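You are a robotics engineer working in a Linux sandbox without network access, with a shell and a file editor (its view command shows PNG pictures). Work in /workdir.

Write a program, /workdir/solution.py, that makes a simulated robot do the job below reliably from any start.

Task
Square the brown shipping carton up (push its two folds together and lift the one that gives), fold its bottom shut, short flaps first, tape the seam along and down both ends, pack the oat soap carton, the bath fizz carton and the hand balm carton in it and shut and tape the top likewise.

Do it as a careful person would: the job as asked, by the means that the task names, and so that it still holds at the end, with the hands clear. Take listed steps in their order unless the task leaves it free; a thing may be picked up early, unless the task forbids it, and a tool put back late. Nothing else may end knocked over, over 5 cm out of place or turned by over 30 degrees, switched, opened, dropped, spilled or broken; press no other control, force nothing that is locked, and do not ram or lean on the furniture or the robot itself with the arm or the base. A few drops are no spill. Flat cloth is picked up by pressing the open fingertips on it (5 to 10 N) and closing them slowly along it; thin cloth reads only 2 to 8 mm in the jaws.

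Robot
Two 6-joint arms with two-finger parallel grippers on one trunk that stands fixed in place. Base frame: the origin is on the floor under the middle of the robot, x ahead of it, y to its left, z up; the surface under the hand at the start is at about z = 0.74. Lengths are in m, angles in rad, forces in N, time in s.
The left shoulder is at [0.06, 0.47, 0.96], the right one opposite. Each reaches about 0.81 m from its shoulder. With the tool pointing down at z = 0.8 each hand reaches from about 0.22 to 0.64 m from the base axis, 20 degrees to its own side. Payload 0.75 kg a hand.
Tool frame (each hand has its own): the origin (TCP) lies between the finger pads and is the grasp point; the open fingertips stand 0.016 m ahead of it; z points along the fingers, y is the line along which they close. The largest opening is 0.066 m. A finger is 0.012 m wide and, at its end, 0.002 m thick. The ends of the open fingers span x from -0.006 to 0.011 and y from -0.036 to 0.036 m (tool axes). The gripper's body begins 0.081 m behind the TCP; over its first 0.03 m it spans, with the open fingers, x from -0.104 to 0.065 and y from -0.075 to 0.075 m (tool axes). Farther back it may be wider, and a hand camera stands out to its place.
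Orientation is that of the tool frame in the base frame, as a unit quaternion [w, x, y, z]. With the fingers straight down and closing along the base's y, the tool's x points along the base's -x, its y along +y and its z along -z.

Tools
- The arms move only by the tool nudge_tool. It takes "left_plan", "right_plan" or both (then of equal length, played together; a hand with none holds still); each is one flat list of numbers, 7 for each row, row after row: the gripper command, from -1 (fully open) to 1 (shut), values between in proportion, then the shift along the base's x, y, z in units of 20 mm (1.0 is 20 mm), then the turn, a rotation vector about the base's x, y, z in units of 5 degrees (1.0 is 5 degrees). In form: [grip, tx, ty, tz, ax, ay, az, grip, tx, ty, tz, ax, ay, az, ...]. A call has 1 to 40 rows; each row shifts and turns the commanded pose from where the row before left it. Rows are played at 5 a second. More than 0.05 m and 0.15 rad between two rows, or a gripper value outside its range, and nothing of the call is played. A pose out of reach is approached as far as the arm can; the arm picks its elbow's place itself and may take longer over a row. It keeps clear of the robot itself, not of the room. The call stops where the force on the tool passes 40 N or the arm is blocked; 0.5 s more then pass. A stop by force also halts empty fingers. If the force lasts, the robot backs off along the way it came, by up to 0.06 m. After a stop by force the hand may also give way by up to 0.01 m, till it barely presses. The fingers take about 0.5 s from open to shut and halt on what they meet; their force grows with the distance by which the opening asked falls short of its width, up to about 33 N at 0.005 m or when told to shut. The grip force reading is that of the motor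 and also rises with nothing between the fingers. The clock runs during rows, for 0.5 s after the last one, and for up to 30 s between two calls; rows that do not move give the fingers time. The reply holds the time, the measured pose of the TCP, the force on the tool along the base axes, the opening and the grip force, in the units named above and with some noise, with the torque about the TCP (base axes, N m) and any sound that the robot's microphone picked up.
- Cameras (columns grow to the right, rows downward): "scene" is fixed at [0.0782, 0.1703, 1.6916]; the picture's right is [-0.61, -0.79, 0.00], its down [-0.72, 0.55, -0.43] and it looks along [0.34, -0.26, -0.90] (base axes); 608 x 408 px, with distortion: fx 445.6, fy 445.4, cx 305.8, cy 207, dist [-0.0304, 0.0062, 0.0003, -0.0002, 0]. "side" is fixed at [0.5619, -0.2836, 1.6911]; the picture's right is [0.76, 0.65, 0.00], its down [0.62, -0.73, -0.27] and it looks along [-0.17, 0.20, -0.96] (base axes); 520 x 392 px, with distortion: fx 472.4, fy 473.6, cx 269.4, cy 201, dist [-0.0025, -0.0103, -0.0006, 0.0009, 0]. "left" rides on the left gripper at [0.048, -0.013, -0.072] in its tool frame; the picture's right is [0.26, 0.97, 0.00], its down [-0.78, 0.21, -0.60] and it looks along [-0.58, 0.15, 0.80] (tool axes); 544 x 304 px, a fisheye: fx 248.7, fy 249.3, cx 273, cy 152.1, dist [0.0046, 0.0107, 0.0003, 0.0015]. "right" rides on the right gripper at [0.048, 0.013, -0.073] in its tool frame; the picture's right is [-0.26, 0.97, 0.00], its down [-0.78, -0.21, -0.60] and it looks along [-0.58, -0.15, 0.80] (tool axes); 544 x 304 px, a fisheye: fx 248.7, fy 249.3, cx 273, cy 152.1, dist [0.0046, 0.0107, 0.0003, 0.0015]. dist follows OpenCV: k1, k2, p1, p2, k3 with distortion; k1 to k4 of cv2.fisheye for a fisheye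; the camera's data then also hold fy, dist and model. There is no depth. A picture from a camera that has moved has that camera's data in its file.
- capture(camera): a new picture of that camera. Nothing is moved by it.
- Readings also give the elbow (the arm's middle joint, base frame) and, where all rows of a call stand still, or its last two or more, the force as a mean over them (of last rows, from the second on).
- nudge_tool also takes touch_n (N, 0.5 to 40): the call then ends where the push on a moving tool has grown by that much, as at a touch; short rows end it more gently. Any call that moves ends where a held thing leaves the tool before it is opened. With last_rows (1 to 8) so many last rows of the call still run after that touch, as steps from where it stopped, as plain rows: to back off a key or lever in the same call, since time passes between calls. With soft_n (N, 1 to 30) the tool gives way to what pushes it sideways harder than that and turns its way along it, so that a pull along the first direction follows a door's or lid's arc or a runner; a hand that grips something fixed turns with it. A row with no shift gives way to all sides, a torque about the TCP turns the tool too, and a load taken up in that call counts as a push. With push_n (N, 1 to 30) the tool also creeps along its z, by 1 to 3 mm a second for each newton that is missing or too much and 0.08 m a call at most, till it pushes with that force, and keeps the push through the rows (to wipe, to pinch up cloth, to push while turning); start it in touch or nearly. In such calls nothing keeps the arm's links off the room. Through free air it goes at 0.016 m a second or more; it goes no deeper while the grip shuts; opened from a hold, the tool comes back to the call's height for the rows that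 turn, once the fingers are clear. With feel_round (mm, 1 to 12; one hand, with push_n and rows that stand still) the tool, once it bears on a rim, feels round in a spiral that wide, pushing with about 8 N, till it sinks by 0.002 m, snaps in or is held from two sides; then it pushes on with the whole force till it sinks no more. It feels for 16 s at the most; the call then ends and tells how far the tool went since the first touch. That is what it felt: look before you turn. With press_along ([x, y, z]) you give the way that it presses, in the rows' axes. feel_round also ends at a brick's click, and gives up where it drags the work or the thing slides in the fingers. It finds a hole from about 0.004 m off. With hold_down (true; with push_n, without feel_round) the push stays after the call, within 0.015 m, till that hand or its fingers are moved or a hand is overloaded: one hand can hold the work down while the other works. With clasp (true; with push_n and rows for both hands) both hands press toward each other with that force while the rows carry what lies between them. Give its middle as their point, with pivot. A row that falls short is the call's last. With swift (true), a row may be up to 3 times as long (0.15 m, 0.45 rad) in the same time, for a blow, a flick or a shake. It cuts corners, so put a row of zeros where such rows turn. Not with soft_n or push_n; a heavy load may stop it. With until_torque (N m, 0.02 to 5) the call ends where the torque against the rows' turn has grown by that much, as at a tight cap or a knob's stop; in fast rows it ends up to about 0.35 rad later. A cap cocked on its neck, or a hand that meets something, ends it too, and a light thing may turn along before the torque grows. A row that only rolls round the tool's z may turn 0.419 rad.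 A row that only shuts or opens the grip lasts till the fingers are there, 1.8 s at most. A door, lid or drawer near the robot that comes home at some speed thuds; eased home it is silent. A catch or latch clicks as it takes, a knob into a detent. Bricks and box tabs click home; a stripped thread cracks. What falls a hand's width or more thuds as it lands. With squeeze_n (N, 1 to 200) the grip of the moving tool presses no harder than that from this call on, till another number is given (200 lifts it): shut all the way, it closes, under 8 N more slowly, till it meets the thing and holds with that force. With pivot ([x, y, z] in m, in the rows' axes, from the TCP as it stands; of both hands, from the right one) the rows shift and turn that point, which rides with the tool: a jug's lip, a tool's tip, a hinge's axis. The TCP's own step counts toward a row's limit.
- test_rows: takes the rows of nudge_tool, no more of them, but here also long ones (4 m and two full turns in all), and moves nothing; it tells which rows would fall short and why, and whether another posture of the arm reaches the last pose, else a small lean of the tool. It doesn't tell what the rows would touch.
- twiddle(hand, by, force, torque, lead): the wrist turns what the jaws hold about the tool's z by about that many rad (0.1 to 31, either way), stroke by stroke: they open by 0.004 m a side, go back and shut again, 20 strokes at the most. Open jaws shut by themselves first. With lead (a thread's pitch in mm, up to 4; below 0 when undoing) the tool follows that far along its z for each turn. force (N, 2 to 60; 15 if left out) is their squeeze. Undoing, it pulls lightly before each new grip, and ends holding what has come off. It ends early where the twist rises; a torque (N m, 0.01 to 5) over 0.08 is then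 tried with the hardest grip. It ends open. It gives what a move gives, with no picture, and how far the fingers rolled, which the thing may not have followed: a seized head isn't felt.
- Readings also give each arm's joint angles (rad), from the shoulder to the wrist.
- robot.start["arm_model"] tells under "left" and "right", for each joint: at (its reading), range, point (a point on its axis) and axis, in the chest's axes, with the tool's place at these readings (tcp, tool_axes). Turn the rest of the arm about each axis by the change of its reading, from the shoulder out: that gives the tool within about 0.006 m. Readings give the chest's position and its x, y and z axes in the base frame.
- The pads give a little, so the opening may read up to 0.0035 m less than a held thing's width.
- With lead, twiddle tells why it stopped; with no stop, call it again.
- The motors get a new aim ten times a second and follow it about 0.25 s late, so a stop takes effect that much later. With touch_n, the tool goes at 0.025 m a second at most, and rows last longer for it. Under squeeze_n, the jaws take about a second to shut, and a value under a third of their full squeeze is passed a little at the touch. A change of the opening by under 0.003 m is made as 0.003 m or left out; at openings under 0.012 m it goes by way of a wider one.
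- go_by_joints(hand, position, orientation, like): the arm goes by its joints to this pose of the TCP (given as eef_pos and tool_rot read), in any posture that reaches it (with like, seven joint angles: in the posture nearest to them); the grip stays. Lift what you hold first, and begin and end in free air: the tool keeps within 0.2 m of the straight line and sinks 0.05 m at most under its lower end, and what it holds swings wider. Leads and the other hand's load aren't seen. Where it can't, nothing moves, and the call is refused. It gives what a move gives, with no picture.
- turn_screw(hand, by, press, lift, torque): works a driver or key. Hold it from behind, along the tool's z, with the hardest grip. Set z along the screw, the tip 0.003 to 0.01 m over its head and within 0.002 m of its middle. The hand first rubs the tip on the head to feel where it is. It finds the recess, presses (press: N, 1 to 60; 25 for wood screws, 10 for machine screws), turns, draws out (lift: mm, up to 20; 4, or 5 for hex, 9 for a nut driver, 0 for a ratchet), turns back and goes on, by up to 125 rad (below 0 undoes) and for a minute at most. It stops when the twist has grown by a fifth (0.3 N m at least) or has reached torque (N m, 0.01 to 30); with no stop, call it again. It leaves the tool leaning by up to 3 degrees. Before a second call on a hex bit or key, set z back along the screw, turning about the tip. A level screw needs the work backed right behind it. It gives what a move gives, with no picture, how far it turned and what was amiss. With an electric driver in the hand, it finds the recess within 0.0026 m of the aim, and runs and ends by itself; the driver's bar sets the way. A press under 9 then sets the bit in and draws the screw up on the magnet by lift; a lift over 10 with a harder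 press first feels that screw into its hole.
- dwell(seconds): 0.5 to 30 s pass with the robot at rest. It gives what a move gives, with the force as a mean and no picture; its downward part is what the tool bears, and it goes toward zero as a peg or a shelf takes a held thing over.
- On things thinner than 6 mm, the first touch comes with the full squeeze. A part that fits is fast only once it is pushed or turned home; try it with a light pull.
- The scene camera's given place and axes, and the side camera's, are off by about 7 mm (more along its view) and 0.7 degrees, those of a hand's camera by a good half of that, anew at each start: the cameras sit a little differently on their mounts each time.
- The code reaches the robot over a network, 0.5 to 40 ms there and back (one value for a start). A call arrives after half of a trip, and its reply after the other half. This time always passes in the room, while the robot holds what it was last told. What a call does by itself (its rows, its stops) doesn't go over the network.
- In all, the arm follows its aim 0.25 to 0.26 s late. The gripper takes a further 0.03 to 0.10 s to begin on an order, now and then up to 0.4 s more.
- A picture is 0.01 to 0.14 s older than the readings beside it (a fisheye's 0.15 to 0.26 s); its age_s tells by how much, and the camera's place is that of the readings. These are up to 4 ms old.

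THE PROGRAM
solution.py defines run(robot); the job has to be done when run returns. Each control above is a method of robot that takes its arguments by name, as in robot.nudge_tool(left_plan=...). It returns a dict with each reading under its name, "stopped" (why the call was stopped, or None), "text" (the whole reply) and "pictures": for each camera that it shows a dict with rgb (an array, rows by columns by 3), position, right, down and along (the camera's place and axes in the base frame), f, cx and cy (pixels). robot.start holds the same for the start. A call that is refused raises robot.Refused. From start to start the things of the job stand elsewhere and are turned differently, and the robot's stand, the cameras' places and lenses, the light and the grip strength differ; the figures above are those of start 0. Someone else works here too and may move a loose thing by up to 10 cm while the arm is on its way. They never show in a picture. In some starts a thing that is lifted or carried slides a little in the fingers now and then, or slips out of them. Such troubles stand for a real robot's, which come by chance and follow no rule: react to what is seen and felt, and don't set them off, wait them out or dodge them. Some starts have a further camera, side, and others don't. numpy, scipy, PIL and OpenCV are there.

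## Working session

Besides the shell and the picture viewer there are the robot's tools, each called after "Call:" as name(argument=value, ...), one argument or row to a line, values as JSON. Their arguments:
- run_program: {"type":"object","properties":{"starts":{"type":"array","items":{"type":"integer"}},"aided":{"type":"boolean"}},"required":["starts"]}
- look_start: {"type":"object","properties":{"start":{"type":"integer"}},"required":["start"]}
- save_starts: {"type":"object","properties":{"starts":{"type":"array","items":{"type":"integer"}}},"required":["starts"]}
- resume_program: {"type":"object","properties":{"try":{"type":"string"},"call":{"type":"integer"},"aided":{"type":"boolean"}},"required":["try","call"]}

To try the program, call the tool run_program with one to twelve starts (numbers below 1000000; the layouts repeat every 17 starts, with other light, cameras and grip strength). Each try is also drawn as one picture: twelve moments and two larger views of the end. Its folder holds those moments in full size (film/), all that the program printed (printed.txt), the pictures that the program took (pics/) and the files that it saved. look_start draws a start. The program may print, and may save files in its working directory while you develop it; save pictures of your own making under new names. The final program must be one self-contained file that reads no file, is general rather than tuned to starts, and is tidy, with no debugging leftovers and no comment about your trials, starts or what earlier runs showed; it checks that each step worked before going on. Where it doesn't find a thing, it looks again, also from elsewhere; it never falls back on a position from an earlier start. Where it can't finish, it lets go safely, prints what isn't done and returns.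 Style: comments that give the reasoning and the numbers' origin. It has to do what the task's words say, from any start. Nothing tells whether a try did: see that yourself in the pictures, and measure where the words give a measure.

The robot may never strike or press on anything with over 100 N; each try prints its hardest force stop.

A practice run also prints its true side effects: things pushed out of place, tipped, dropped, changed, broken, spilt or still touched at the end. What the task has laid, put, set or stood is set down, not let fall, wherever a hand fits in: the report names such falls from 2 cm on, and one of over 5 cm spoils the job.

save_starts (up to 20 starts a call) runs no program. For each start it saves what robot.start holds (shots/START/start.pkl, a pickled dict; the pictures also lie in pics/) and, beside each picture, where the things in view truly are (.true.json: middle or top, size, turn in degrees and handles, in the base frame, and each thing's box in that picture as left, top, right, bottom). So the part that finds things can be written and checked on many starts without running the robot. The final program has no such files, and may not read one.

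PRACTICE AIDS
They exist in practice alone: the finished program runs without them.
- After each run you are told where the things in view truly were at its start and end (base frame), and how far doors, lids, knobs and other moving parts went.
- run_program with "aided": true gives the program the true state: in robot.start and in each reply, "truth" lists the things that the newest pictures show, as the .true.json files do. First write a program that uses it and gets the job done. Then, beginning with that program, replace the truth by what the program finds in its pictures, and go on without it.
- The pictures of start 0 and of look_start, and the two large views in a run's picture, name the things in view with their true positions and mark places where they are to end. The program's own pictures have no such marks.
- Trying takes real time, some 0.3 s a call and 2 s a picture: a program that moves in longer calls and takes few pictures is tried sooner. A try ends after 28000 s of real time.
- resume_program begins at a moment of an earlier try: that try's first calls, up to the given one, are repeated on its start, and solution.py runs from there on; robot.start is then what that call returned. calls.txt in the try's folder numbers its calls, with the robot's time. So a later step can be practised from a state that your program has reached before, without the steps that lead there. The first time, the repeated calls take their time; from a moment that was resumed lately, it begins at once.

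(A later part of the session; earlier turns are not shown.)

Call:
run_program(
  starts=[118,119,120,121,123,124,127,129],
  aided=true,
)

```text
start 118: the program ran to its end; ended at 1965 s after 1417 calls; force stops 0; side effects: carton back top is still touched; carton front top is still touched; picture: runs/092_start118/film.png
truly, at the start (base frame, m): brown shipping carton middle [0.347, -0.189, 0.742], turned -97.0 degrees; oat soap carton middle [0.523, 0.086, 0.764], turned 82.0 degrees; brown shipping carton inside top [0.303, -0.184, 0.818], turned -97.0 degrees; bath fizz carton middle [0.444, 0.112, 0.768], turned 82.0 degrees; hand balm carton middle [0.364, 0.119, 0.765], turned 82.0 degrees; green work board middle [0.445, 0.107, 0.744], turned 82.0 degrees; brown shipping carton back top flap middle [0.417, -0.349, 0.751], turned to 0.0 degrees (shut 90.0, open 0.0); brown shipping carton back wall middle [0.329, -0.338, 0.751], turned to 178.0 degrees (shut 90.0, open 0.0); carton leaflet middle [0.641, -0.271, 0.873], turned -98.0 degrees; brown shipping carton front top flap middle [0.435, -0.2, 0.742], turned to 0.0 degrees (shut 90.0, open 0.0); brown shipping carton left top flap middle [0.436, -0.165, 0.748], turned to 0.0 degrees (shut 90.0, open 0.0); brown shipping carton left wall middle [0.351, -0.155, 0.748], turned to 2.0 degrees (shut 90.0, open 0.0); brown shipping carton left bottom flap middle [0.267, -0.144, 0.748], turned to 0.0 degrees (shut 90.0, open 0.0); brown shipping carton back bottom flap middle [0.24, -0.327, 0.751], turned to 0.0 degrees (shut 90.0, open 0.0); brown shipping carton front bottom flap middle [0.259, -0.178, 0.742], turned to 0.0 degrees (shut 90.0, open 0.0); red tape gun middle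 [0.469, -0.585, 0.769], turned -3.0 degrees
truly, at the end (base frame, m): brown shipping carton middle [0.426, -0.085, 0.792], turned -37.0 degrees; oat soap carton middle [0.371, -0.109, 0.762], turned -127.0 degrees; brown shipping carton inside top [0.38, -0.147, 0.748], turned -37.0 degrees; bath fizz carton middle [0.412, -0.15, 0.766], turned -128.0 degrees; hand balm carton middle [0.378, -0.139, 0.799], turned -127.0 degrees; brown shipping carton left top flap middle [0.32, -0.103, 0.839], turned to 89.7 degrees (shut 90.0, open 0.0); brown shipping carton front top flap middle [0.403, -0.116, 0.843], turned to 89.8 degrees (shut 90.0, open 0.0); brown shipping carton back top flap middle [0.355, -0.177, 0.843], turned to 90.0 degrees (shut 90.0, open 0.0); red tape gun middle [0.489, -0.595, 0.769], turned -3.0 degrees; brown shipping carton left wall middle [0.289, -0.08, 0.792], turned to 90.7 degrees (shut 90.0, open 0.0); brown shipping carton back wall middle [0.333, -0.207, 0.792], turned to 89.3 degrees (shut 90.0, open 0.0); brown shipping carton left bottom flap middle [0.32, -0.103, 0.745], turned to 89.7 degrees (shut 90.0, open 0.0); brown shipping carton right top flap middle [0.439, -0.19, 0.839], turned to 89.7 degrees (shut 90.0, open 0.0); brown shipping carton front bottom flap middle [0.403, -0.116, 0.742], turned to 90.0 degrees (shut 90.0, open 0.0); brown shipping carton back bottom flap middle [0.355, -0.177, 0.742], turned to 90.0 degrees (shut 90.0, open 0.0); brown shipping carton right bottom flap middle [0.439, -0.19, 0.745], turned to 89.7 degrees (shut 90.0, open 0.0)
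truly, parts that move: brown shipping carton back top flap turns from 90 (shut) to 0 (open) degrees: 0 at the start, -10.5 to 90.7 on the way, 90 at the end; brown shipping carton back wall turns from 90 (shut) to 0 (open) degrees: 178 at the start, 45 to 178 on the way, 89.3 at the end; brown shipping carton front top flap turns from 90 (shut) to 0 (open) degrees: 0 at the start, -0.5 to 90.6 on the way, 89.8 at the end; brown shipping carton left top flap turns from 90 (shut) to 0 (open) degrees: 0 at the start, -1 to 154.7 on the way, 89.7 at the end; brown shipping carton left wall turns from 90 (shut) to 0 (open) degrees: 2 at the start, 2 to 135 on the way, 90.7 at the end; brown shipping carton left bottom flap turns from 90 (shut) to 0 (open) degrees: 0 at the start, 0 to 157.6 on the way, 89.7 at the end; brown shipping carton back bottom flap turns from 90 (shut) to 0 (open) degrees: 0 at the start, -0.9 to 90.7 on the way, 90 at the end; brown shipping carton front bottom flap turns from 90 (shut) to 0 (open) degrees: 0 at the start, -1 to 90.9 on the way, 90 at the end
[#491 t673] The tape does not cover the seam and both ends.
[#585 t814] Trouble while closing its bottom: the tape was not heard to unwind
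[#641 t884] The tape does not cover the seam and both ends.
[#708 t981] Trouble while closing its bottom: the tape gun slipped out of the right hand
[#756 t1046] The tape does not cover the seam and both ends.
[#788 t1088] Trouble while closing its bottom: cannot find the carton
[#827 t1126] The tape does not cover the seam and both ends.
[#1414 t1962] Trouble while closing its top: the tape gun slipped out of the right hand
stopped at 1415
calls 1415 t 1962 wall 2416

start 119: the program ran to its end; ended at 1489 s after 1005 calls; force stops 0; side effects: none; picture: runs/092_start119/film.png
truly, at the start (base frame, m): brown shipping carton middle [0.375, -0.056, 0.742], turned -86.0 degrees; oat soap carton middle [0.446, 0.166, 0.764], turned 67.0 degrees; brown shipping carton inside top [0.331, -0.059, 0.818], turned -86.0 degrees; bath fizz carton middle [0.377, 0.212, 0.768], turned 67.0 degrees; hand balm carton middle [0.301, 0.239, 0.765], turned 67.0 degrees; green work board middle [0.377, 0.207, 0.744], turned 67.0 degrees; brown shipping carton front bottom flap middle [0.287, -0.062, 0.742], turned to 0.0 degrees (shut 90.0, open 0.0); brown shipping carton back bottom flap middle [0.297, -0.212, 0.751], turned to 0.0 degrees (shut 90.0, open 0.0); brown shipping carton left bottom flap middle [0.288, -0.027, 0.748], turned to 0.0 degrees (shut 90.0, open 0.0); brown shipping carton back wall middle [0.386, -0.206, 0.751], turned to 178.0 degrees (shut 90.0, open 0.0); brown shipping carton left wall middle [0.373, -0.021, 0.748], turned to 2.0 degrees (shut 90.0, open 0.0); brown shipping carton right bottom flap middle [0.304, -0.247, 0.744], turned to -0.0 degrees (shut 90.0, open 0.0); brown shipping carton right wall middle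 [0.388, -0.241, 0.744], turned to 2.0 degrees (shut 90.0, open 0.0); brown shipping carton front top flap middle [0.464, -0.05, 0.742], turned to 0.0 degrees (shut 90.0, open 0.0); brown shipping carton left top flap middle [0.458, -0.015, 0.748], turned to 0.0 degrees (shut 90.0, open 0.0); brown shipping carton back top flap middle [0.475, -0.199, 0.751], turned to 0.0 degrees (shut 90.0, open 0.0)
truly, at the end (base frame, m): brown shipping carton middle [0.435, -0.08, 0.792], turned -39.0 degrees; oat soap carton middle [0.385, -0.1, 0.762], turned -131.0 degrees; brown shipping carton inside top [0.386, -0.14, 0.748], turned -39.0 degrees; bath fizz carton middle [0.419, -0.148, 0.766], turned -129.0 degrees; hand balm carton middle [0.382, -0.134, 0.798], turned 52.0 degrees; red tape gun middle [0.468, -0.471, 0.769], turned 11.0 degrees; brown shipping carton back top flap middle [0.366, -0.173, 0.843], turned to 90.3 degrees (shut 90.0, open 0.0); brown shipping carton back wall middle [0.341, -0.202, 0.792], turned to 92.0 degrees (shut 90.0, open 0.0); brown shipping carton right top flap middle [0.444, -0.189, 0.838], turned to 91.2 degrees (shut 90.0, open 0.0); brown shipping carton right wall middle [0.475, -0.212, 0.792], turned to 88.0 degrees (shut 90.0, open 0.0); green work board middle [0.377, 0.207, 0.744], turned 67.0 degrees; brown shipping carton front top flap middle [0.411, -0.11, 0.843], turned to 90.4 degrees (shut 90.0, open 0.0); brown shipping carton left top flap middle [0.332, -0.094, 0.837], turned to 92.9 degrees (shut 90.0, open 0.0); brown shipping carton back bottom flap middle [0.366, -0.173, 0.742], turned to 90.0 degrees (shut 90.0, open 0.0); brown shipping carton right bottom flap middle [0.444, -0.189, 0.745], turned to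 89.7 degrees (shut 90.0, open 0.0)
truly, parts that move: brown shipping carton front bottom flap turns from 90 (shut) to 0 (open) degrees: 0 at the start, 0 to 90.4 on the way, 90 at the end; brown shipping carton back bottom flap turns from 90 (shut) to 0 (open) degrees: 0 at the start, 0 to 90.3 on the way, 90 at the end; brown shipping carton left bottom flap turns from 90 (shut) to 0 (open) degrees: 0 at the start, 0 to 159.3 on the way, 89.7 at the end; brown shipping carton back wall turns from 90 (shut) to 0 (open) degrees: 178 at the start, 45 to 178 on the way, 92 at the end; brown shipping carton left wall turns from 90 (shut) to 0 (open) degrees: 2 at the start, 2 to 135 on the way, 88 at the end; brown shipping carton right bottom flap turns from 90 (shut) to 0 (open) degrees: -0 at the start, -0 to 159.4 on the way, 89.7 at the end; brown shipping carton right wall turns from 90 (shut) to 0 (open) degrees: 2 at the start, 2 to 135 on the way, 88 at the end; brown shipping carton front top flap turns from 90 (shut) to 0 (open) degrees: 0 at the start, 0 to 90.4 on the way, 90.4 at the end
[#485 t726] Trouble while packing the oat soap carton: the oat soap carton was not where it had been seen
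[#799 t1160] Trouble while closing its top: stopped in row 3 (left hand): the arm was blocked (hand on something outside); the commanded pose is now the measured one
[#1005 t1489] The carton is packed and taped shut.
calls 1005 t 1489 wall 1843

start 120: the program ran to its end; ended at 796 s after 589 calls; force stops 0; side effects: carton back bottom is still touched; carton front bottom is still touched; picture: runs/092_start120/film.png
truly, at the start (base frame, m): brown shipping carton middle [0.395, -0.142, 0.742], turned -52.0 degrees; oat soap carton middle [0.567, 0.205, 0.764], turned 145.0 degrees; brown shipping carton inside top [0.36, -0.17, 0.818], turned -52.0 degrees; bath fizz carton middle [0.507, 0.147, 0.768], turned 145.0 degrees; hand balm carton middle [0.465, 0.078, 0.765], turned 145.0 degrees; brown shipping carton left bottom flap middle [0.306, -0.167, 0.748], turned to 0.0 degrees (shut 90.0, open 0.0); brown shipping carton left wall middle [0.373, -0.115, 0.748], turned to 2.0 degrees (shut 90.0, open 0.0); brown shipping carton front bottom flap middle [0.325, -0.197, 0.742], turned to 0.0 degrees (shut 90.0, open 0.0); brown shipping carton back bottom flap middle [0.417, -0.315, 0.751], turned to 0.0 degrees (shut 90.0, open 0.0); brown shipping carton back wall middle [0.487, -0.261, 0.751], turned to 178.0 degrees (shut 90.0, open 0.0); brown shipping carton left top flap middle [0.44, -0.062, 0.748], turned to 0.0 degrees (shut 90.0, open 0.0); brown shipping carton front top flap middle [0.465, -0.088, 0.742], turned to 0.0 degrees (shut 90.0, open 0.0); brown shipping carton right bottom flap middle [0.442, -0.341, 0.744], turned to -0.0 degrees (shut 90.0, open 0.0); brown shipping carton right wall middle [0.509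, -0.288, 0.744], turned to 2.0 degrees (shut 90.0, open 0.0); brown shipping carton back top flap middle [0.557, -0.206, 0.751], turned to 0.0 degrees (shut 90.0, open 0.0); green work board middle [0.513, 0.145, 0.744], turned 145.0 degrees
truly, at the end (base frame, m): brown shipping carton middle [0.29, -0.219, 0.866], turned -35.0 degrees; oat soap carton middle [0.567, 0.205, 0.764], turned 145.0 degrees; brown shipping carton inside top [0.334, -0.156, 0.911], turned -35.0 degrees; bath fizz carton middle [0.507, 0.147, 0.768], turned 145.0 degrees; hand balm carton middle [0.465, 0.078, 0.765], turned 145.0 degrees; brown shipping carton left bottom flap middle [0.275, -0.116, 0.911], turned to 93.1 degrees (shut 90.0, open 0.0); brown shipping carton back bottom flap middle [0.36, -0.128, 0.917], turned to 90.3 degrees (shut 90.0, open 0.0); brown shipping carton front bottom flap middle [0.312, -0.188, 0.917], turned to 90.4 degrees (shut 90.0, open 0.0); brown shipping carton left wall middle [0.245, -0.094, 0.866], turned to 88.0 degrees (shut 90.0, open 0.0); brown shipping carton back wall middle [0.382, -0.096, 0.866], turned to 92.0 degrees (shut 90.0, open 0.0); brown shipping carton right bottom flap middle [0.397, -0.199, 0.912], turned to 91.2 degrees (shut 90.0, open 0.0); brown shipping carton right wall middle [0.428, -0.222, 0.866], turned to 88.0 degrees (shut 90.0, open 0.0); brown shipping carton left top flap middle [0.245, -0.094, 0.781], turned to 0.0 degrees (shut 90.0, open 0.0); brown shipping carton back top flap middle [0.382, -0.096, 0.778], turned to -0.2 degrees (shut 90.0, open 0.0); brown shipping carton front top flap middle [0.291, -0.218, 0.778], turned to 3.0 degrees (shut 90.0, open 0.0); red tape gun middle [0.686, -0.331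, 0.769], turned 106.0 degrees
truly, parts that move: brown shipping carton left bottom flap turns from 90 (shut) to 0 (open) degrees: 0 at the start, 0 to 158.5 on the way, 93.1 at the end; brown shipping carton left wall turns from 90 (shut) to 0 (open) degrees: 2 at the start, 2 to 135 on the way, 88 at the end; brown shipping carton front bottom flap turns from 90 (shut) to 0 (open) degrees: 0 at the start, 0 to 90.8 on the way, 90.4 at the end; brown shipping carton back bottom flap turns from 90 (shut) to 0 (open) degrees: 0 at the start, 0 to 90.6 on the way, 90.3 at the end; brown shipping carton back wall turns from 90 (shut) to 0 (open) degrees: 178 at the start, 45 to 178 on the way, 92 at the end; brown shipping carton left top flap turns from 90 (shut) to 0 (open) degrees: 0 at the start, 0 to 0 on the way, 0 at the end; brown shipping carton front top flap turns from 90 (shut) to 0 (open) degrees: 0 at the start, -0.3 to 4.8 on the way, 3 at the end; brown shipping carton right bottom flap turns from 90 (shut) to 0 (open) degrees: -0 at the start, -0 to 157 on the way, 91.2 at the end
[#330 t447] Trouble while closing its bottom: the tape gun slipped out of the right hand
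[#405 t545] Trouble while closing its bottom: the hands have no room there
[#500 t674] Trouble while closing its bottom: the hands have no room there
[#587 t794] Trouble while closing its bottom: the hands have no room there
stopped at 588
calls 588 t 794 wall 968

start 121: the program ran to its end; ended at 1645 s after 1114 calls; force stops 1, the hardest at 40 N; side effects: none; picture: runs/092_start121/film.png
truly, at the start (base frame, m): brown shipping carton middle [0.308, -0.238, 0.742], turned -69.0 degrees; oat soap carton middle [0.34, 0.063, 0.764], turned -76.0 degrees; brown shipping carton inside top [0.267, -0.254, 0.818], turned -69.0 degrees; bath fizz carton middle [0.423, 0.068, 0.768], turned -76.0 degrees; hand balm carton middle [0.499, 0.093, 0.765], turned -76.0 degrees; green work board middle [0.42, 0.073, 0.744], turned -76.0 degrees; brown shipping carton left top flap middle [0.376, -0.175, 0.748], turned to 0.0 degrees (shut 90.0, open 0.0); brown shipping carton back wall middle [0.361, -0.378, 0.751], turned to 178.0 degrees (shut 90.0, open 0.0); brown shipping carton back top flap middle [0.444, -0.347, 0.751], turned to 0.0 degrees (shut 90.0, open 0.0); brown shipping carton back bottom flap middle [0.278, -0.41, 0.751], turned to 0.0 degrees (shut 90.0, open 0.0); brown shipping carton left wall middle [0.296, -0.205, 0.748], turned to 2.0 degrees (shut 90.0, open 0.0); brown shipping carton front top flap middle [0.392, -0.207, 0.742], turned to 0.0 degrees (shut 90.0, open 0.0); red tape gun middle [0.328, -0.621, 0.769], turned 7.0 degrees; brown shipping carton front bottom flap middle [0.225, -0.269, 0.742], turned to 0.0 degrees (shut 90.0, open 0.0); brown shipping carton left bottom flap middle [0.217, -0.235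, 0.748], turned to 0.0 degrees (shut 90.0, open 0.0); carton leaflet middle [0.664, -0.302, 0.873], turned -95.0 degrees
truly, at the end (base frame, m): brown shipping carton middle [0.414, -0.109, 0.792], turned -31.0 degrees; oat soap carton middle [0.366, -0.141, 0.762], turned -118.0 degrees; brown shipping carton inside top [0.375, -0.175, 0.748], turned -31.0 degrees; bath fizz carton middle [0.409, -0.178, 0.766], turned -118.0 degrees; hand balm carton middle [0.372, -0.172, 0.798], turned 62.0 degrees; brown shipping carton back top flap middle [0.361, -0.211, 0.843], turned to 90.3 degrees (shut 90.0, open 0.0); red tape gun middle [0.347, -0.62, 0.769], turned 6.0 degrees; brown shipping carton back wall middle [0.341, -0.244, 0.792], turned to 92.5 degrees (shut 90.0, open 0.0); brown shipping carton right top flap middle [0.44, -0.215, 0.839], turned to 90.3 degrees (shut 90.0, open 0.0); brown shipping carton left top flap middle [0.315, -0.138, 0.839], turned to 90.4 degrees (shut 90.0, open 0.0); brown shipping carton right wall middle [0.474, -0.234, 0.792], turned to 87.5 degrees (shut 90.0, open 0.0); brown shipping carton front top flap middle [0.395, -0.142, 0.843], turned to 90.3 degrees (shut 90.0, open 0.0); brown shipping carton back bottom flap middle [0.361, -0.211, 0.742], turned to 90.0 degrees (shut 90.0, open 0.0); brown shipping carton left wall middle [0.282, -0.12, 0.792], turned to 87.5 degrees (shut 90.0, open 0.0); brown shipping carton left bottom flap middle [0.315, -0.138, 0.745], turned to 89.7 degrees (shut 90.0, open 0.0); brown shipping carton front bottom flap middle [0.395, -0.142, 0.742], turned to 90.0 degrees (shut 90.0, open 0.0)
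truly, parts that move: brown shipping carton left top flap turns from 90 (shut) to 0 (open) degrees: 0 at the start, -1.1 to 153.9 on the way, 90.4 at the end; brown shipping carton back wall turns from 90 (shut) to 0 (open) degrees: 178 at the start, 45 to 178 on the way, 92.5 at the end; brown shipping carton back top flap turns from 90 (shut) to 0 (open) degrees: 0 at the start, -0.9 to 90.4 on the way, 90.3 at the end; brown shipping carton back bottom flap turns from 90 (shut) to 0 (open) degrees: 0 at the start, 0 to 90.3 on the way, 90 at the end; brown shipping carton left wall turns from 90 (shut) to 0 (open) degrees: 2 at the start, 2 to 135 on the way, 87.5 at the end; brown shipping carton front top flap turns from 90 (shut) to 0 (open) degrees: 0 at the start, -2 to 90.3 on the way, 90.3 at the end; brown shipping carton front bottom flap turns from 90 (shut) to 0 (open) degrees: 0 at the start, 0 to 90.3 on the way, 90 at the end; brown shipping carton left bottom flap turns from 90 (shut) to 0 (open) degrees: 0 at the start, 0 to 159.3 on the way, 89.7 at the end
[#319 t470] Trouble while closing its bottom: stopped in row 3 (right hand): the force on the tool passed its limit at 40 N (the readings are from after the stop); the commanded pose is now the measured one
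[#598 t864] Trouble while packing the bath fizz carton: the bath fizz carton was not where it had been seen
[#846 t1212] Trouble while closing its top: the hands have no room there
[#1114 t1645] The carton is packed and taped shut.
calls 1114 t 1645 wall 2031

start 123: the program ran to its end; ended at 1217 s after 851 calls; force stops 0; side effects: none; picture: runs/092_start123/film.png
truly, at the start (base frame, m): brown shipping carton middle [0.492, -0.207, 0.742], turned -84.0 degrees; oat soap carton middle [0.487, 0.091, 0.764], turned 71.0 degrees; brown shipping carton inside top [0.448, -0.212, 0.818], turned -84.0 degrees; bath fizz carton middle [0.414, 0.132, 0.768], turned 71.0 degrees; hand balm carton middle [0.337, 0.153, 0.765], turned 71.0 degrees; brown shipping carton front bottom flap middle [0.404, -0.216, 0.742], turned to 0.0 degrees (shut 90.0, open 0.0); green work board middle [0.414, 0.127, 0.744], turned 71.0 degrees; brown shipping carton left bottom flap middle [0.404, -0.181, 0.748], turned to 0.0 degrees (shut 90.0, open 0.0); brown shipping carton back bottom flap middle [0.418, -0.365, 0.751], turned to 0.0 degrees (shut 90.0, open 0.0); brown shipping carton left wall middle [0.489, -0.172, 0.748], turned to 2.0 degrees (shut 90.0, open 0.0); brown shipping carton back wall middle [0.507, -0.357, 0.751], turned to 178.0 degrees (shut 90.0, open 0.0); brown shipping carton right bottom flap middle [0.425, -0.4, 0.744], turned to -0.0 degrees (shut 90.0, open 0.0); brown shipping carton right wall middle [0.51, -0.392, 0.744], turned to 2.0 degrees (shut 90.0, open 0.0); brown shipping carton front top flap middle [0.581, -0.199, 0.742], turned to 0.0 degrees (shut 90.0, open 0.0); brown shipping carton left top flap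 middle [0.573, -0.164, 0.748], turned to 0.0 degrees (shut 90.0, open 0.0); brown shipping carton back top flap middle [0.595, -0.348, 0.751], turned to 0.0 degrees (shut 90.0, open 0.0)
truly, at the end (base frame, m): brown shipping carton middle [0.435, -0.086, 0.792], turned -36.0 degrees; oat soap carton middle [0.381, -0.111, 0.762], turned -126.0 degrees; brown shipping carton inside top [0.39, -0.148, 0.748], turned -36.0 degrees; bath fizz carton middle [0.421, -0.155, 0.766], turned -126.0 degrees; hand balm carton middle [0.387, -0.143, 0.799], turned 54.0 degrees; brown shipping carton back top flap middle [0.367, -0.179, 0.843], turned to 90.7 degrees (shut 90.0, open 0.0); brown shipping carton back wall middle [0.345, -0.21, 0.792], turned to 90.3 degrees (shut 90.0, open 0.0); red tape gun middle [0.444, -0.603, 0.769], turned 7.0 degrees; brown shipping carton right top flap middle [0.45, -0.192, 0.834], turned to 97.0 degrees (shut 90.0, open 0.0); brown shipping carton right wall middle [0.48, -0.214, 0.792], turned to 89.7 degrees (shut 90.0, open 0.0); brown shipping carton front top flap middle [0.413, -0.117, 0.843], turned to 90.8 degrees (shut 90.0, open 0.0); brown shipping carton left top flap middle [0.33, -0.104, 0.834], turned to 97.5 degrees (shut 90.0, open 0.0); brown shipping carton back bottom flap middle [0.367, -0.179, 0.742], turned to 90.0 degrees (shut 90.0, open 0.0); brown shipping carton left wall middle [0.3, -0.082, 0.792], turned to 89.7 degrees (shut 90.0, open 0.0)
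truly, parts that move: brown shipping carton front bottom flap turns from 90 (shut) to 0 (open) degrees: 0 at the start, -0.6 to 91 on the way, 90 at the end; brown shipping carton left bottom flap turns from 90 (shut) to 0 (open) degrees: 0 at the start, 0 to 157.1 on the way, 89.7 at the end; brown shipping carton back bottom flap turns from 90 (shut) to 0 (open) degrees: 0 at the start, -0.5 to 91 on the way, 90 at the end; brown shipping carton left wall turns from 90 (shut) to 0 (open) degrees: 2 at the start, 2 to 135 on the way, 89.7 at the end; brown shipping carton back wall turns from 90 (shut) to 0 (open) degrees: 178 at the start, 45 to 178 on the way, 90.3 at the end; brown shipping carton right bottom flap turns from 90 (shut) to 0 (open) degrees: -0 at the start, -0 to 158.7 on the way, 89.9 at the end; brown shipping carton right wall turns from 90 (shut) to 0 (open) degrees: 2 at the start, 2 to 135 on the way, 89.7 at the end; brown shipping carton front top flap turns from 90 (shut) to 0 (open) degrees: 0 at the start, -0.2 to 90.8 on the way, 90.8 at the end
[#851 t1217] The carton is packed and taped shut.
calls 851 t 1217 wall 1584

start 124: the program ran to its end; ended at 1364 s after 937 calls; force stops 0; side effects: none; picture: runs/092_start124/film.png
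truly, at the start (base frame, m): oat soap carton middle [0.558, 0.116, 0.764], turned 107.0 degrees; brown shipping carton inside top [0.454, -0.197, 0.818], turned -85.0 degrees; bath fizz carton middle [0.475, 0.106, 0.768], turned 107.0 degrees; hand balm carton middle [0.4, 0.078, 0.765], turned 107.0 degrees; green work board middle [0.478, 0.102, 0.744], turned 107.0 degrees; brown shipping carton left bottom flap middle [0.411, -0.166, 0.748], turned to 0.0 degrees (shut 90.0, open 0.0); brown shipping carton front bottom flap middle [0.41, -0.201, 0.742], turned to 0.0 degrees (shut 90.0, open 0.0); brown shipping carton left wall middle [0.496, -0.159, 0.748], turned to 2.0 degrees (shut 90.0, open 0.0); brown shipping carton back bottom flap middle [0.423, -0.351, 0.751], turned to 0.0 degrees (shut 90.0, open 0.0); brown shipping carton back wall middle [0.511, -0.343, 0.751], turned to 178.0 degrees (shut 90.0, open 0.0); brown shipping carton right bottom flap middle [0.43, -0.385, 0.744], turned to -0.0 degrees (shut 90.0, open 0.0); brown shipping carton left top flap middle [0.58, -0.151, 0.748], turned to 0.0 degrees (shut 90.0, open 0.0); brown shipping carton front top flap middle [0.587, -0.186, 0.742], turned to 0.0 degrees (shut 90.0, open 0.0); brown shipping carton right wall middle [0.514, -0.378, 0.744], turned to 2.0 degrees (shut 90.0, open 0.0); brown shipping carton back top flap middle [0.6, -0.335, 0.751], turned to 0.0 degrees (shut 90.0, open 0.0); brown shipping carton right top flap middle [0.599, -0.371, 0.744], turned to -0.0 degrees (shut 90.0, open 0.0)
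truly, at the end (base frame, m): brown shipping carton middle [0.44, -0.075, 0.792], turned -36.0 degrees; oat soap carton middle [0.388, -0.097, 0.762], turned 51.0 degrees; brown shipping carton inside top [0.394, -0.137, 0.748], turned -36.0 degrees; bath fizz carton middle [0.427, -0.139, 0.766], turned -126.0 degrees; hand balm carton middle [0.389, -0.133, 0.799], turned -125.0 degrees; brown shipping carton back top flap middle [0.375, -0.17, 0.843], turned to 90.3 degrees (shut 90.0, open 0.0); brown shipping carton back wall middle [0.352, -0.201, 0.792], turned to 91.6 degrees (shut 90.0, open 0.0); brown shipping carton right top flap middle [0.455, -0.182, 0.839], turned to 90.7 degrees (shut 90.0, open 0.0); brown shipping carton right wall middle [0.486, -0.204, 0.792], turned to 88.4 degrees (shut 90.0, open 0.0); brown shipping carton left top flap middle [0.337, -0.094, 0.838], turned to 91.2 degrees (shut 90.0, open 0.0); brown shipping carton front top flap middle [0.417, -0.105, 0.843], turned to 90.4 degrees (shut 90.0, open 0.0); brown shipping carton back bottom flap middle [0.375, -0.17, 0.742], turned to 90.0 degrees (shut 90.0, open 0.0)
truly, parts that move: brown shipping carton left bottom flap turns from 90 (shut) to 0 (open) degrees: 0 at the start, 0 to 160.6 on the way, 89.7 at the end; brown shipping carton front bottom flap turns from 90 (shut) to 0 (open) degrees: 0 at the start, 0 to 90.5 on the way, 90 at the end; brown shipping carton left wall turns from 90 (shut) to 0 (open) degrees: 2 at the start, 2 to 135 on the way, 88.4 at the end; brown shipping carton back bottom flap turns from 90 (shut) to 0 (open) degrees: 0 at the start, 0 to 90.4 on the way, 90 at the end; brown shipping carton back wall turns from 90 (shut) to 0 (open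) degrees: 178 at the start, 45 to 178 on the way, 91.6 at the end; brown shipping carton right bottom flap turns from 90 (shut) to 0 (open) degrees: -0 at the start, -0 to 158.4 on the way, 89.8 at the end; brown shipping carton left top flap turns from 90 (shut) to 0 (open) degrees: 0 at the start, -0.5 to 158.8 on the way, 91.2 at the end; brown shipping carton front top flap turns from 90 (shut) to 0 (open) degrees: 0 at the start, -1 to 90.4 on the way, 90.4 at the end
[#937 t1364] The carton is packed and taped shut.
calls 937 t 1364 wall 1740

start 127: the program ran to its end; ended at 1181 s after 809 calls; force stops 0; side effects: none; picture: runs/092_start127/film.png
truly, at the start (base frame, m): brown shipping carton middle [0.401, -0.083, 0.742], turned -76.0 degrees; oat soap carton middle [0.41, 0.243, 0.764], turned -52.0 degrees; brown shipping carton inside top [0.358, -0.094, 0.818], turned -76.0 degrees; bath fizz carton middle [0.484, 0.281, 0.768], turned -52.0 degrees; hand balm carton middle [0.545, 0.334, 0.765], turned -52.0 degrees; brown shipping carton left bottom flap middle [0.31, -0.069, 0.748], turned to 0.0 degrees (shut 90.0, open 0.0); brown shipping carton front bottom flap middle [0.315, -0.104, 0.742], turned to 0.0 degrees (shut 90.0, open 0.0); green work board middle [0.48, 0.284, 0.744], turned -52.0 degrees; brown shipping carton left wall middle [0.392, -0.049, 0.748], turned to 2.0 degrees (shut 90.0, open 0.0); brown shipping carton left top flap middle [0.475, -0.028, 0.748], turned to 0.0 degrees (shut 90.0, open 0.0); brown shipping carton back bottom flap middle [0.351, -0.25, 0.751], turned to 0.0 degrees (shut 90.0, open 0.0); brown shipping carton front top flap middle [0.487, -0.061, 0.742], turned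 to 0.0 degrees (shut 90.0, open 0.0); brown shipping carton back wall middle [0.437, -0.228, 0.751], turned to 178.0 degrees (shut 90.0, open 0.0); brown shipping carton right bottom flap middle [0.363, -0.283, 0.744], turned to -0.0 degrees (shut 90.0, open 0.0); brown shipping carton right wall middle [0.446, -0.263, 0.744], turned to 2.0 degrees (shut 90.0, open 0.0); brown shipping carton back top flap middle [0.523, -0.207, 0.751], turned to 0.0 degrees (shut 90.0, open 0.0)
truly, at the end (base frame, m): brown shipping carton middle [0.432, -0.082, 0.792], turned -38.0 degrees; oat soap carton middle [0.383, -0.104, 0.762], turned 53.0 degrees; brown shipping carton inside top [0.385, -0.142, 0.748], turned -38.0 degrees; bath fizz carton middle [0.419, -0.148, 0.766], turned 53.0 degrees; hand balm carton middle [0.387, -0.135, 0.799], turned 53.0 degrees; red tape gun middle [0.473, -0.496, 0.769], turned 22.0 degrees; brown shipping carton back top flap middle [0.364, -0.175, 0.843], turned to 90.3 degrees (shut 90.0, open 0.0); brown shipping carton back wall middle [0.341, -0.205, 0.792], turned to 91.8 degrees (shut 90.0, open 0.0); brown shipping carton right top flap middle [0.444, -0.19, 0.838], turned to 91.0 degrees (shut 90.0, open 0.0); green work board middle [0.48, 0.284, 0.744], turned -52.0 degrees; brown shipping carton right wall middle [0.474, -0.213, 0.792], turned to 88.2 degrees (shut 90.0, open 0.0); brown shipping carton front top flap middle [0.409, -0.112, 0.843], turned to 90.4 degrees (shut 90.0, open 0.0); brown shipping carton left top flap middle [0.329, -0.097, 0.838], turned to 92.0 degrees (shut 90.0, open 0.0); brown shipping carton back bottom flap middle [0.364, -0.175, 0.742], turned to 90.0 degrees (shut 90.0, open 0.0)
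truly, parts that move: brown shipping carton left bottom flap turns from 90 (shut) to 0 (open) degrees: 0 at the start, 0 to 159 on the way, 89.7 at the end; brown shipping carton front bottom flap turns from 90 (shut) to 0 (open) degrees: 0 at the start, 0 to 90.6 on the way, 90 at the end; brown shipping carton left wall turns from 90 (shut) to 0 (open) degrees: 2 at the start, 2 to 135 on the way, 88.2 at the end; brown shipping carton left top flap turns from 90 (shut) to 0 (open) degrees: 0 at the start, -0.7 to 159.2 on the way, 92 at the end; brown shipping carton back bottom flap turns from 90 (shut) to 0 (open) degrees: 0 at the start, 0 to 90.4 on the way, 90 at the end; brown shipping carton front top flap turns from 90 (shut) to 0 (open) degrees: 0 at the start, -0.6 to 90.4 on the way, 90.4 at the end; brown shipping carton back wall turns from 90 (shut) to 0 (open) degrees: 178 at the start, 45 to 178 on the way, 91.8 at the end; brown shipping carton right bottom flap turns from 90 (shut) to 0 (open) degrees: -0 at the start, -0 to 159.4 on the way, 89.7 at the end
[#809 t1181] The carton is packed and taped shut.
calls 809 t 1181 wall 1553

start 129: the program ran to its end; ended at 1645 s after 1131 calls; force stops 0; side effects: none; picture: runs/092_start129/film.png
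truly, at the start (base frame, m): brown shipping carton middle [0.441, -0.115, 0.742], turned -95.0 degrees; oat soap carton middle [0.345, 0.274, 0.764], turned -126.0 degrees; brown shipping carton inside top [0.396, -0.111, 0.819], turned -95.0 degrees; bath fizz carton middle [0.402, 0.214, 0.768], turned -126.0 degrees; hand balm carton middle [0.47, 0.171, 0.765], turned -126.0 degrees; brown shipping carton left bottom flap middle [0.359, -0.073, 0.748], turned to 0.0 degrees (shut 90.0, open 0.0); brown shipping carton front bottom flap middle [0.352, -0.108, 0.742], turned to -0.0 degrees (shut 90.0, open 0.0); brown shipping carton back bottom flap middle [0.339, -0.257, 0.751], turned to 0.0 degrees (shut 90.0, open 0.0); brown shipping carton left wall middle [0.444, -0.08, 0.748], turned to 2.0 degrees (shut 90.0, open 0.0); brown shipping carton back wall middle [0.428, -0.265, 0.751], turned to 178.0 degrees (shut 90.0, open 0.0); brown shipping carton right bottom flap middle [0.34, -0.292, 0.744], turned to -0.0 degrees (shut 90.0, open 0.0); brown shipping carton left top flap middle [0.528, -0.087, 0.748], turned to 0.0 degrees (shut 90.0, open 0.0); brown shipping carton front top flap middle [0.529, -0.123, 0.742], turned to -0.0 degrees (shut 90.0, open 0.0); green work board middle [0.403, 0.219, 0.744], turned -126.0 degrees; brown shipping carton back top flap middle [0.516, -0.272, 0.751], turned to 0.0 degrees (shut 90.0, open 0.0); carton leaflet middle [0.72, -0.123, 0.873], turned -75.0 degrees
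truly, at the end (base frame, m): brown shipping carton middle [0.431, -0.086, 0.792], turned -37.0 degrees; oat soap carton middle [0.378, -0.11, 0.762], turned -127.0 degrees; brown shipping carton inside top [0.385, -0.147, 0.748], turned -37.0 degrees; bath fizz carton middle [0.419, -0.153, 0.766], turned -125.0 degrees; hand balm carton middle [0.386, -0.142, 0.799], turned -125.0 degrees; brown shipping carton back top flap middle [0.365, -0.181, 0.843], turned to 90.3 degrees (shut 90.0, open 0.0); brown shipping carton back wall middle [0.343, -0.212, 0.792], turned to 91.6 degrees (shut 90.0, open 0.0); red tape gun middle [0.516, -0.568, 0.769], turned 20.0 degrees; green work board middle [0.403, 0.219, 0.744], turned -126.0 degrees; brown shipping carton front top flap middle [0.408, -0.116, 0.843], turned to 90.4 degrees (shut 90.0, open 0.0); brown shipping carton left top flap middle [0.328, -0.104, 0.838], turned to 92.5 degrees (shut 90.0, open 0.0); brown shipping carton back bottom flap middle [0.365, -0.181, 0.742], turned to 90.0 degrees (shut 90.0, open 0.0); brown shipping carton left wall middle [0.297, -0.082, 0.792], turned to 88.4 degrees (shut 90.0, open 0.0)
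truly, parts that move: brown shipping carton left bottom flap turns from 90 (shut) to 0 (open) degrees: 0 at the start, 0 to 162.1 on the way, 89.7 at the end; brown shipping carton front bottom flap turns from 90 (shut) to 0 (open) degrees: -0 at the start, -0 to 90.6 on the way, 90 at the end; brown shipping carton back bottom flap turns from 90 (shut) to 0 (open) degrees: 0 at the start, 0 to 90.5 on the way, 90 at the end; brown shipping carton left wall turns from 90 (shut) to 0 (open) degrees: 2 at the start, 2 to 135 on the way, 88.4 at the end; brown shipping carton back wall turns from 90 (shut) to 0 (open) degrees: 178 at the start, 45 to 178 on the way, 91.6 at the end; brown shipping carton right bottom flap turns from 90 (shut) to 0 (open) degrees: -0 at the start, -0 to 158.3 on the way, 89.9 at the end; brown shipping carton left top flap turns from 90 (shut) to 0 (open) degrees: 0 at the start, -0.4 to 160.4 on the way, 92.5 at the end; brown shipping carton front top flap turns from 90 (shut) to 0 (open) degrees: -0 at the start, -0.4 to 90.4 on the way, 90.4 at the end
[#369 t541] The tape does not cover the seam and both ends.
[#424 t617] Trouble while closing its bottom: cannot find the carton
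[#481 t692] Trouble while closing its bottom: cannot find the carton
[#514 t727] The tape does not cover the seam and both ends.
[#1131 t1645] The carton is packed and taped shut.
calls 1131 t 1645 wall 2087
```

```bash
cd /workdir/runs && for d in 07[0-9]_* 08[0-9]_* 09[0-9]_*; do [ -f $d/log.txt ] || continue; grep -B3 "PRINT.*slipped" $d/log.txt | grep -v "^--" | awk -v d=$d '/^#/{l=$0} /PRINT/{print d, substr(l,1,130), "::", $0}' | sed 's/PRINT Trouble while //; s/the commanded pose.*:://' | cut -c1-230; done
```

```text
083_start106 #255 go go_by_joints:559 t362 r[0.392 -0.626 1.106] e[1 0 2][0 -0 0] F[1 -0 -4] w22  :: closing its bottom: the tape gun slipped out of the right hand
083_start111 #923 nu return_gun:1880 t1333 r[0.392 -0.588 0.898] e[0 -0 -1][0 -0 -0] F[0 0 -3] w22  :: closing its top: the tape gun slipped out of the right hand
083_start115 #364 go go_by_joints:559 t535 r[0.449 -0.354 1.151] e[1 0 0][0 -0 0] F[4 1 -2] w22  :: closing its bottom: the tape gun slipped out of the right hand
083_start115 #840 nu set_down:2120 t1195 l[0.336 -0.009 0.787] e[3 2 -2][0 0 0] F[0 -0 -0] w37  :: packing the hand balm carton: the hand balm carton slipped out of the left hand
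083_start117 #360 nu return_gun:1880 t525 r[0.427 -0.621 0.898] e[1 1 2][-0 -0 0] F[-1 0 -2] w22  :: closing its bottom: the tape gun slipped out of the right hand
086_start115 #367 go go_by_joints:559 t538 r[0.450 -0.354 1.152] e[1 -1 -0][-0 0 0] F[2 1 -2] w22  :: first: the tape gun slipped out of the right hand
090_start12 #945 nu take_gun:1947 t1338 r[0.519 -0.600 0.750] e[0 1 -1][0 -0 0] F[0 0 -1] w23  :: closing its top: the tape gun slipped out of the right hand
092_start118 #708 nu take_gun:1958 t981 r[0.448 -0.607 0.749] e[-3 -0 -2][0 0 0] F[-0 1 0] w22  :: closing its bottom: the tape gun slipped out of the right hand
092_start118 #1414 nu take_gun:1958 t1962 r[0.456 -0.608 0.749] e[-2 1 -2][0 0 -0] F[0 0 0] w22  :: closing its top: the tape gun slipped out of the right hand
092_start120 #330 go go_by_joints:570 t447 r[0.553 -0.463 1.030] e[0 1 2][-0 -0 0] F[-3 1 -6] w22  :: closing its bottom: the tape gun slipped out of the right hand
```

```bash
cd /workdir && G='s/ \(bath\|cart\|hand\|oat \)\[.*//' W=170 ./sf 092_start120 318 335; echo; grep -n "^#32[2-9]\|^#330" runs/092_start120/log.txt | cut -c1-200
```

```text
   there tape [-0.5 0.8 0.2] 0.2
#321 nu fetch_gun:1992 t429 r[459 -639 791] e[0 0 0][0 0 0] F[1 -1 2] w50 
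#322 nu fetch_gun:1994 t432 r[459 -637 752] e[-1 2 1][0 0 0] F[0 -1 1] w50 
#323 nu take_gun:1957 t433 r[459 -639 749] e[-1 0 -2][0 0 0] F[0 -1 1] w50 
#324 nu take_gun:1957 t434 r[461 -639 750] e[1 0 -1][0 0 0] F[-1 0 0] w50 
#325 nu take_gun:1958 t436 r[461 -639 750] e[1 0 -1][0 0 0] F[-1 1 -1] w22 
#326 nu fetch_gun:1997 t443 r[432 -623 895] e[-1 -3 -5][0 1 1] F[2 -1 -6] w22 
#327 nu fetch_gun:1998 t444 r[431 -624 894] e[-2 -4 -5][0 1 0] F[3 -2 -5] w22 
   grip [47.9 4.7 1.1 1.6]
DID fetch_gun
REFUSED go_by_joints:570 the tape gun slipped out of the right hand
PRINT Trouble while closing its bottom: the tape gun slipped out of the right hand
#331 ca peek:47 t447   C[307, -218, 866] y-35 t90 bB88 bT0 bW91 fB89 fT1 lB90 lT0 lW89 rB90 rT0 rW89
STEP closing its bottom recover wall 566s
#332 nu back_off:2410 t452 l[337 -131 988] e[3 -1 8][-1 0 0] F[0 -1 -2] w66 | r[578 -346 1.130] e[-3 -2 8][0 -1 0] F[-3 -1 -2] w0 

351:#322 nu fetch_gun:1994 t432 r[0.459 -0.637 0.752] e[-1 2 1][0 0 0] F[0 -1 1] w50 
352:#323 nu take_gun:1957 t433 r[0.459 -0.639 0.749] e[-1 0 -2][0 0 -0] F[-0 -1 1] w50 
353:#324 nu take_gun:1957 t434 r[0.461 -0.639 0.750] e[1 -0 -1][0 0 -0] F[-1 0 0] w50 
354:#325 nu take_gun:1958 t436 r[0.461 -0.639 0.750] e[1 -0 -1][0 -0 0] F[-1 1 -1] w22 
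355:#326 nu fetch_gun:1997 t443 r[0.432 -0.623 0.895] e[-1 -3 -5][0 1 1] F[2 -1 -6] w22 
356:#327 nu fetch_gun:1998 t444 r[0.431 -0.624 0.894] e[-2 -4 -5][0 1 -0] F[3 -2 -5] w22 
357:#328 nu init:43 t445 r[0.431 -0.624 0.894] e[-2 -4 -5][0 1 0] F[3 -2 -5] w22 
358:#329 ca init:43 t445   C[0.309, -0.217, 0.866] y-35 t90 bB91 bT1 bW91 fB91 fT0 lB97 lT0 lW89 rB96 rW89 bath[0.507, 0.147, 0.768] y145 t0 hand[0.465, 0.078, 0.765] y145 t0 oat [0.567, 0.205, 0.764]
362:#330 go go_by_joints:570 t447 r[0.553 -0.463 1.030] e[0 1 2][-0 -0 0] F[-3 1 -6] w22 
```

```bash
cd /workdir && grep -A9 "^#70[5-8] " runs/092_start118/log.txt | awk '!s[$0]++' | cut -c1-220 | head -24; echo; grep -A5 "^#141[2-4] " runs/092_start118/log.txt | awk '!s[$0]++' | cut -c1-420; sed -n '705,712p' runs/092_start118/calls.txt;  sed -n '1413,1418p' runs/092_start118/calls.txt; grep "grip \[" runs/09[12]*/log.txt | awk '{print $1,$3,$4,$5,$6}' | sed 's/runs.//; s/.log.txt://' | awk '{a[$1]=a[$1]" "$2" "$3" "$4" "$5} END{for(k in a) print k,a[k]}' | sort | cut -c1-260
```

```text
#705 ca init:43 t975   C[0.319, -0.246, 0.866] y-29 t90 bB90 bT-3 bW89 fB90 fT4 lB93 lT0 lW91 rB94 rW91 bath[0.444, 0.112, 0.768] y82 t0 hand[0.364, 0.119, 0.765] y82 t0 oat [0.523, 0.086, 0.764] y82 t0 red [0.489, -0.58
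   there tape [-0.4 0.4 -0.5] -0.4
#706 nu fetch_gun:1992 t976 r[0.450 -0.608 0.791] e[-1 -1 0][-0 -0 0] F[1 0 1] w50 
#707 nu fetch_gun:1994 t979 r[0.450 -0.608 0.751] e[-1 -1 -0][0 -0 0] F[-1 0 1] w50 
#708 nu take_gun:1958 t981 r[0.448 -0.607 0.749] e[-3 -0 -2][0 0 0] F[-0 1 0] w22 
REFUSED fetch_gun:1997 the tape gun slipped out of the right hand
PRINT Trouble while closing its bottom: the tape gun slipped out of the right hand
#709 ca peek:47 t981   C[0.32, -0.246, 0.866] y-29 t90 bB90 bT-3 bW89 fB90 fT3 lB93 lT0 lW91 rB94 rW91 bath[0.444, 0.112, 0.768] y82 t0 hand[0.364, 0.119, 0.765] y82 t0 oat [0.523, 0.086, 0.764] y82 t0 red [0.473, -0.604
MARK 709 call 709
STEP closing its bottom recover wall 1244s
#710 nu back_off:2410 t990 l[0.317 -0.149 0.995] e[2 -3 15][-1 -1 -0] F[0 1 -1] w66 | r[0.465 -0.633 0.985] e[3 -2 5][-0 -1 -0] F[0 -1 -1] w0 
#711 go go_by_joints:570 t992 l[0.268 -0.048 1.004] e[-1 -1 -4][0 0 -0] F[1 -4 -0] w66 
#712 nu init:43 t993 l[0.268 -0.047 1.003] e[-1 -0 -5][1 0 -0] F[1 -4 1] w66 
#713 ca init:43 t993   C[0.321, -0.244, 0.866] y-29 t90 bB90 bT-1 bW89 fB90 fT2 lB93 lT0 lW91 rB94 rW91 bath[0.444, 0.112, 0.768] y82 t0 hand[0.364, 0.119, 0.765] y82 t0 oat [0.523, 0.086, 0.764] y82 t0 red [0.473, -0.60

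#1412 nu fetch_gun:1993 t1957 r[0.458 -0.609 0.790] e[-1 -1 -1][-0 0 0] F[1 0 1] w50 
#1413 nu fetch_gun:1994 t1960 r[0.457 -0.609 0.751] e[-1 -1 -0][-0 -0 -0] F[0 0 2] w50 
#1414 nu take_gun:1958 t1962 r[0.456 -0.608 0.749] e[-2 1 -2][0 0 -0] F[0 0 0] w22 
REFUSED fetch_gun:1997 the tape gun slipped out of the right hand
PRINT Trouble while closing its top: the tape gun slipped out of the right hand
#1415 ca peek:47 t1962   C[0.426, -0.085, 0.792] y-37 t90 bB90 bT90 bW89 fB90 fT90 lB90 lT90 lW91 rT90 rW91 bath[0.412, -0.15, 0.766] y-128 t7 hand[0.378, -0.139, 0.799] y-127 t15 oat [0.371, -0.109, 0.762] y-127 t6 red [0.489, -0.595, 0.769] y-3 t0
MARK 1415 call 1415
705 975.0 s capture
706 976.5 s nudge_tool
707 979.0 s nudge_tool
708 981.4 s nudge_tool
709 985.8 s nudge_tool
710 985.8 s capture
711 990.5 s nudge_tool
712 991.8 s go_by_joints
1413 1957.4 s nudge_tool
1414 1960.0 s nudge_tool
1415 1962.3 s nudge_tool
1416 1965.4 s nudge_tool
1417 1965.4 s capture
092_start118  [46.8 1.6 0.8 3.9] [46.7 1.2 0.8 3.4] [46.3 1.4 0.9 5.1] [46.3 1.1 0.9 4.8] [47.2 0.6 0.9 3.6] [47.0 0.3 0.9 3.3]
092_start119  [49.9 4.1 0.6 -2.9] [49.4 3.2 0.5 -3.8] [50.3 0.4 0.6 -3.2] [50.1 -0.1 0.5 -3.4]
092_start120  [47.9 4.7 1.1 1.6]
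092_start121  [50.2 4.8 1.5 -0.6] [50.4 4.9 1.3 -0.7] [49.3 2.7 1.3 0.2] [49.0 2.5 1.3 -0.2]
092_start123  [48.3 4.5 1.8 0.4] [49.3 4.8 1.7 0.7] [47.2 2.1 1.7 2.2] [47.3 1.8 1.8 2.3]
092_start124  [47.8 2.9 2.3 3.6] [46.8 2.1 2.5 2.7] [47.4 3.6 2.2 4.1] [46.4 2.6 2.3 3.0]
092_start127  [51.1 6.1 1.4 -3.6] [50.6 5.2 1.4 -4.0] [49.3 3.3 1.5 -1.5] [49.7 2.7 1.5 -1.6]
092_start129  [48.6 2.7 1.6 -1.1] [49.2 2.4 1.5 -1.1] [48.1 4.1 1.4 -0.9] [48.7 4.1 1.6 -0.7] [49.4 2.5 1.3 -1.5] [49.0 1.7 1.4 -2.0]
```

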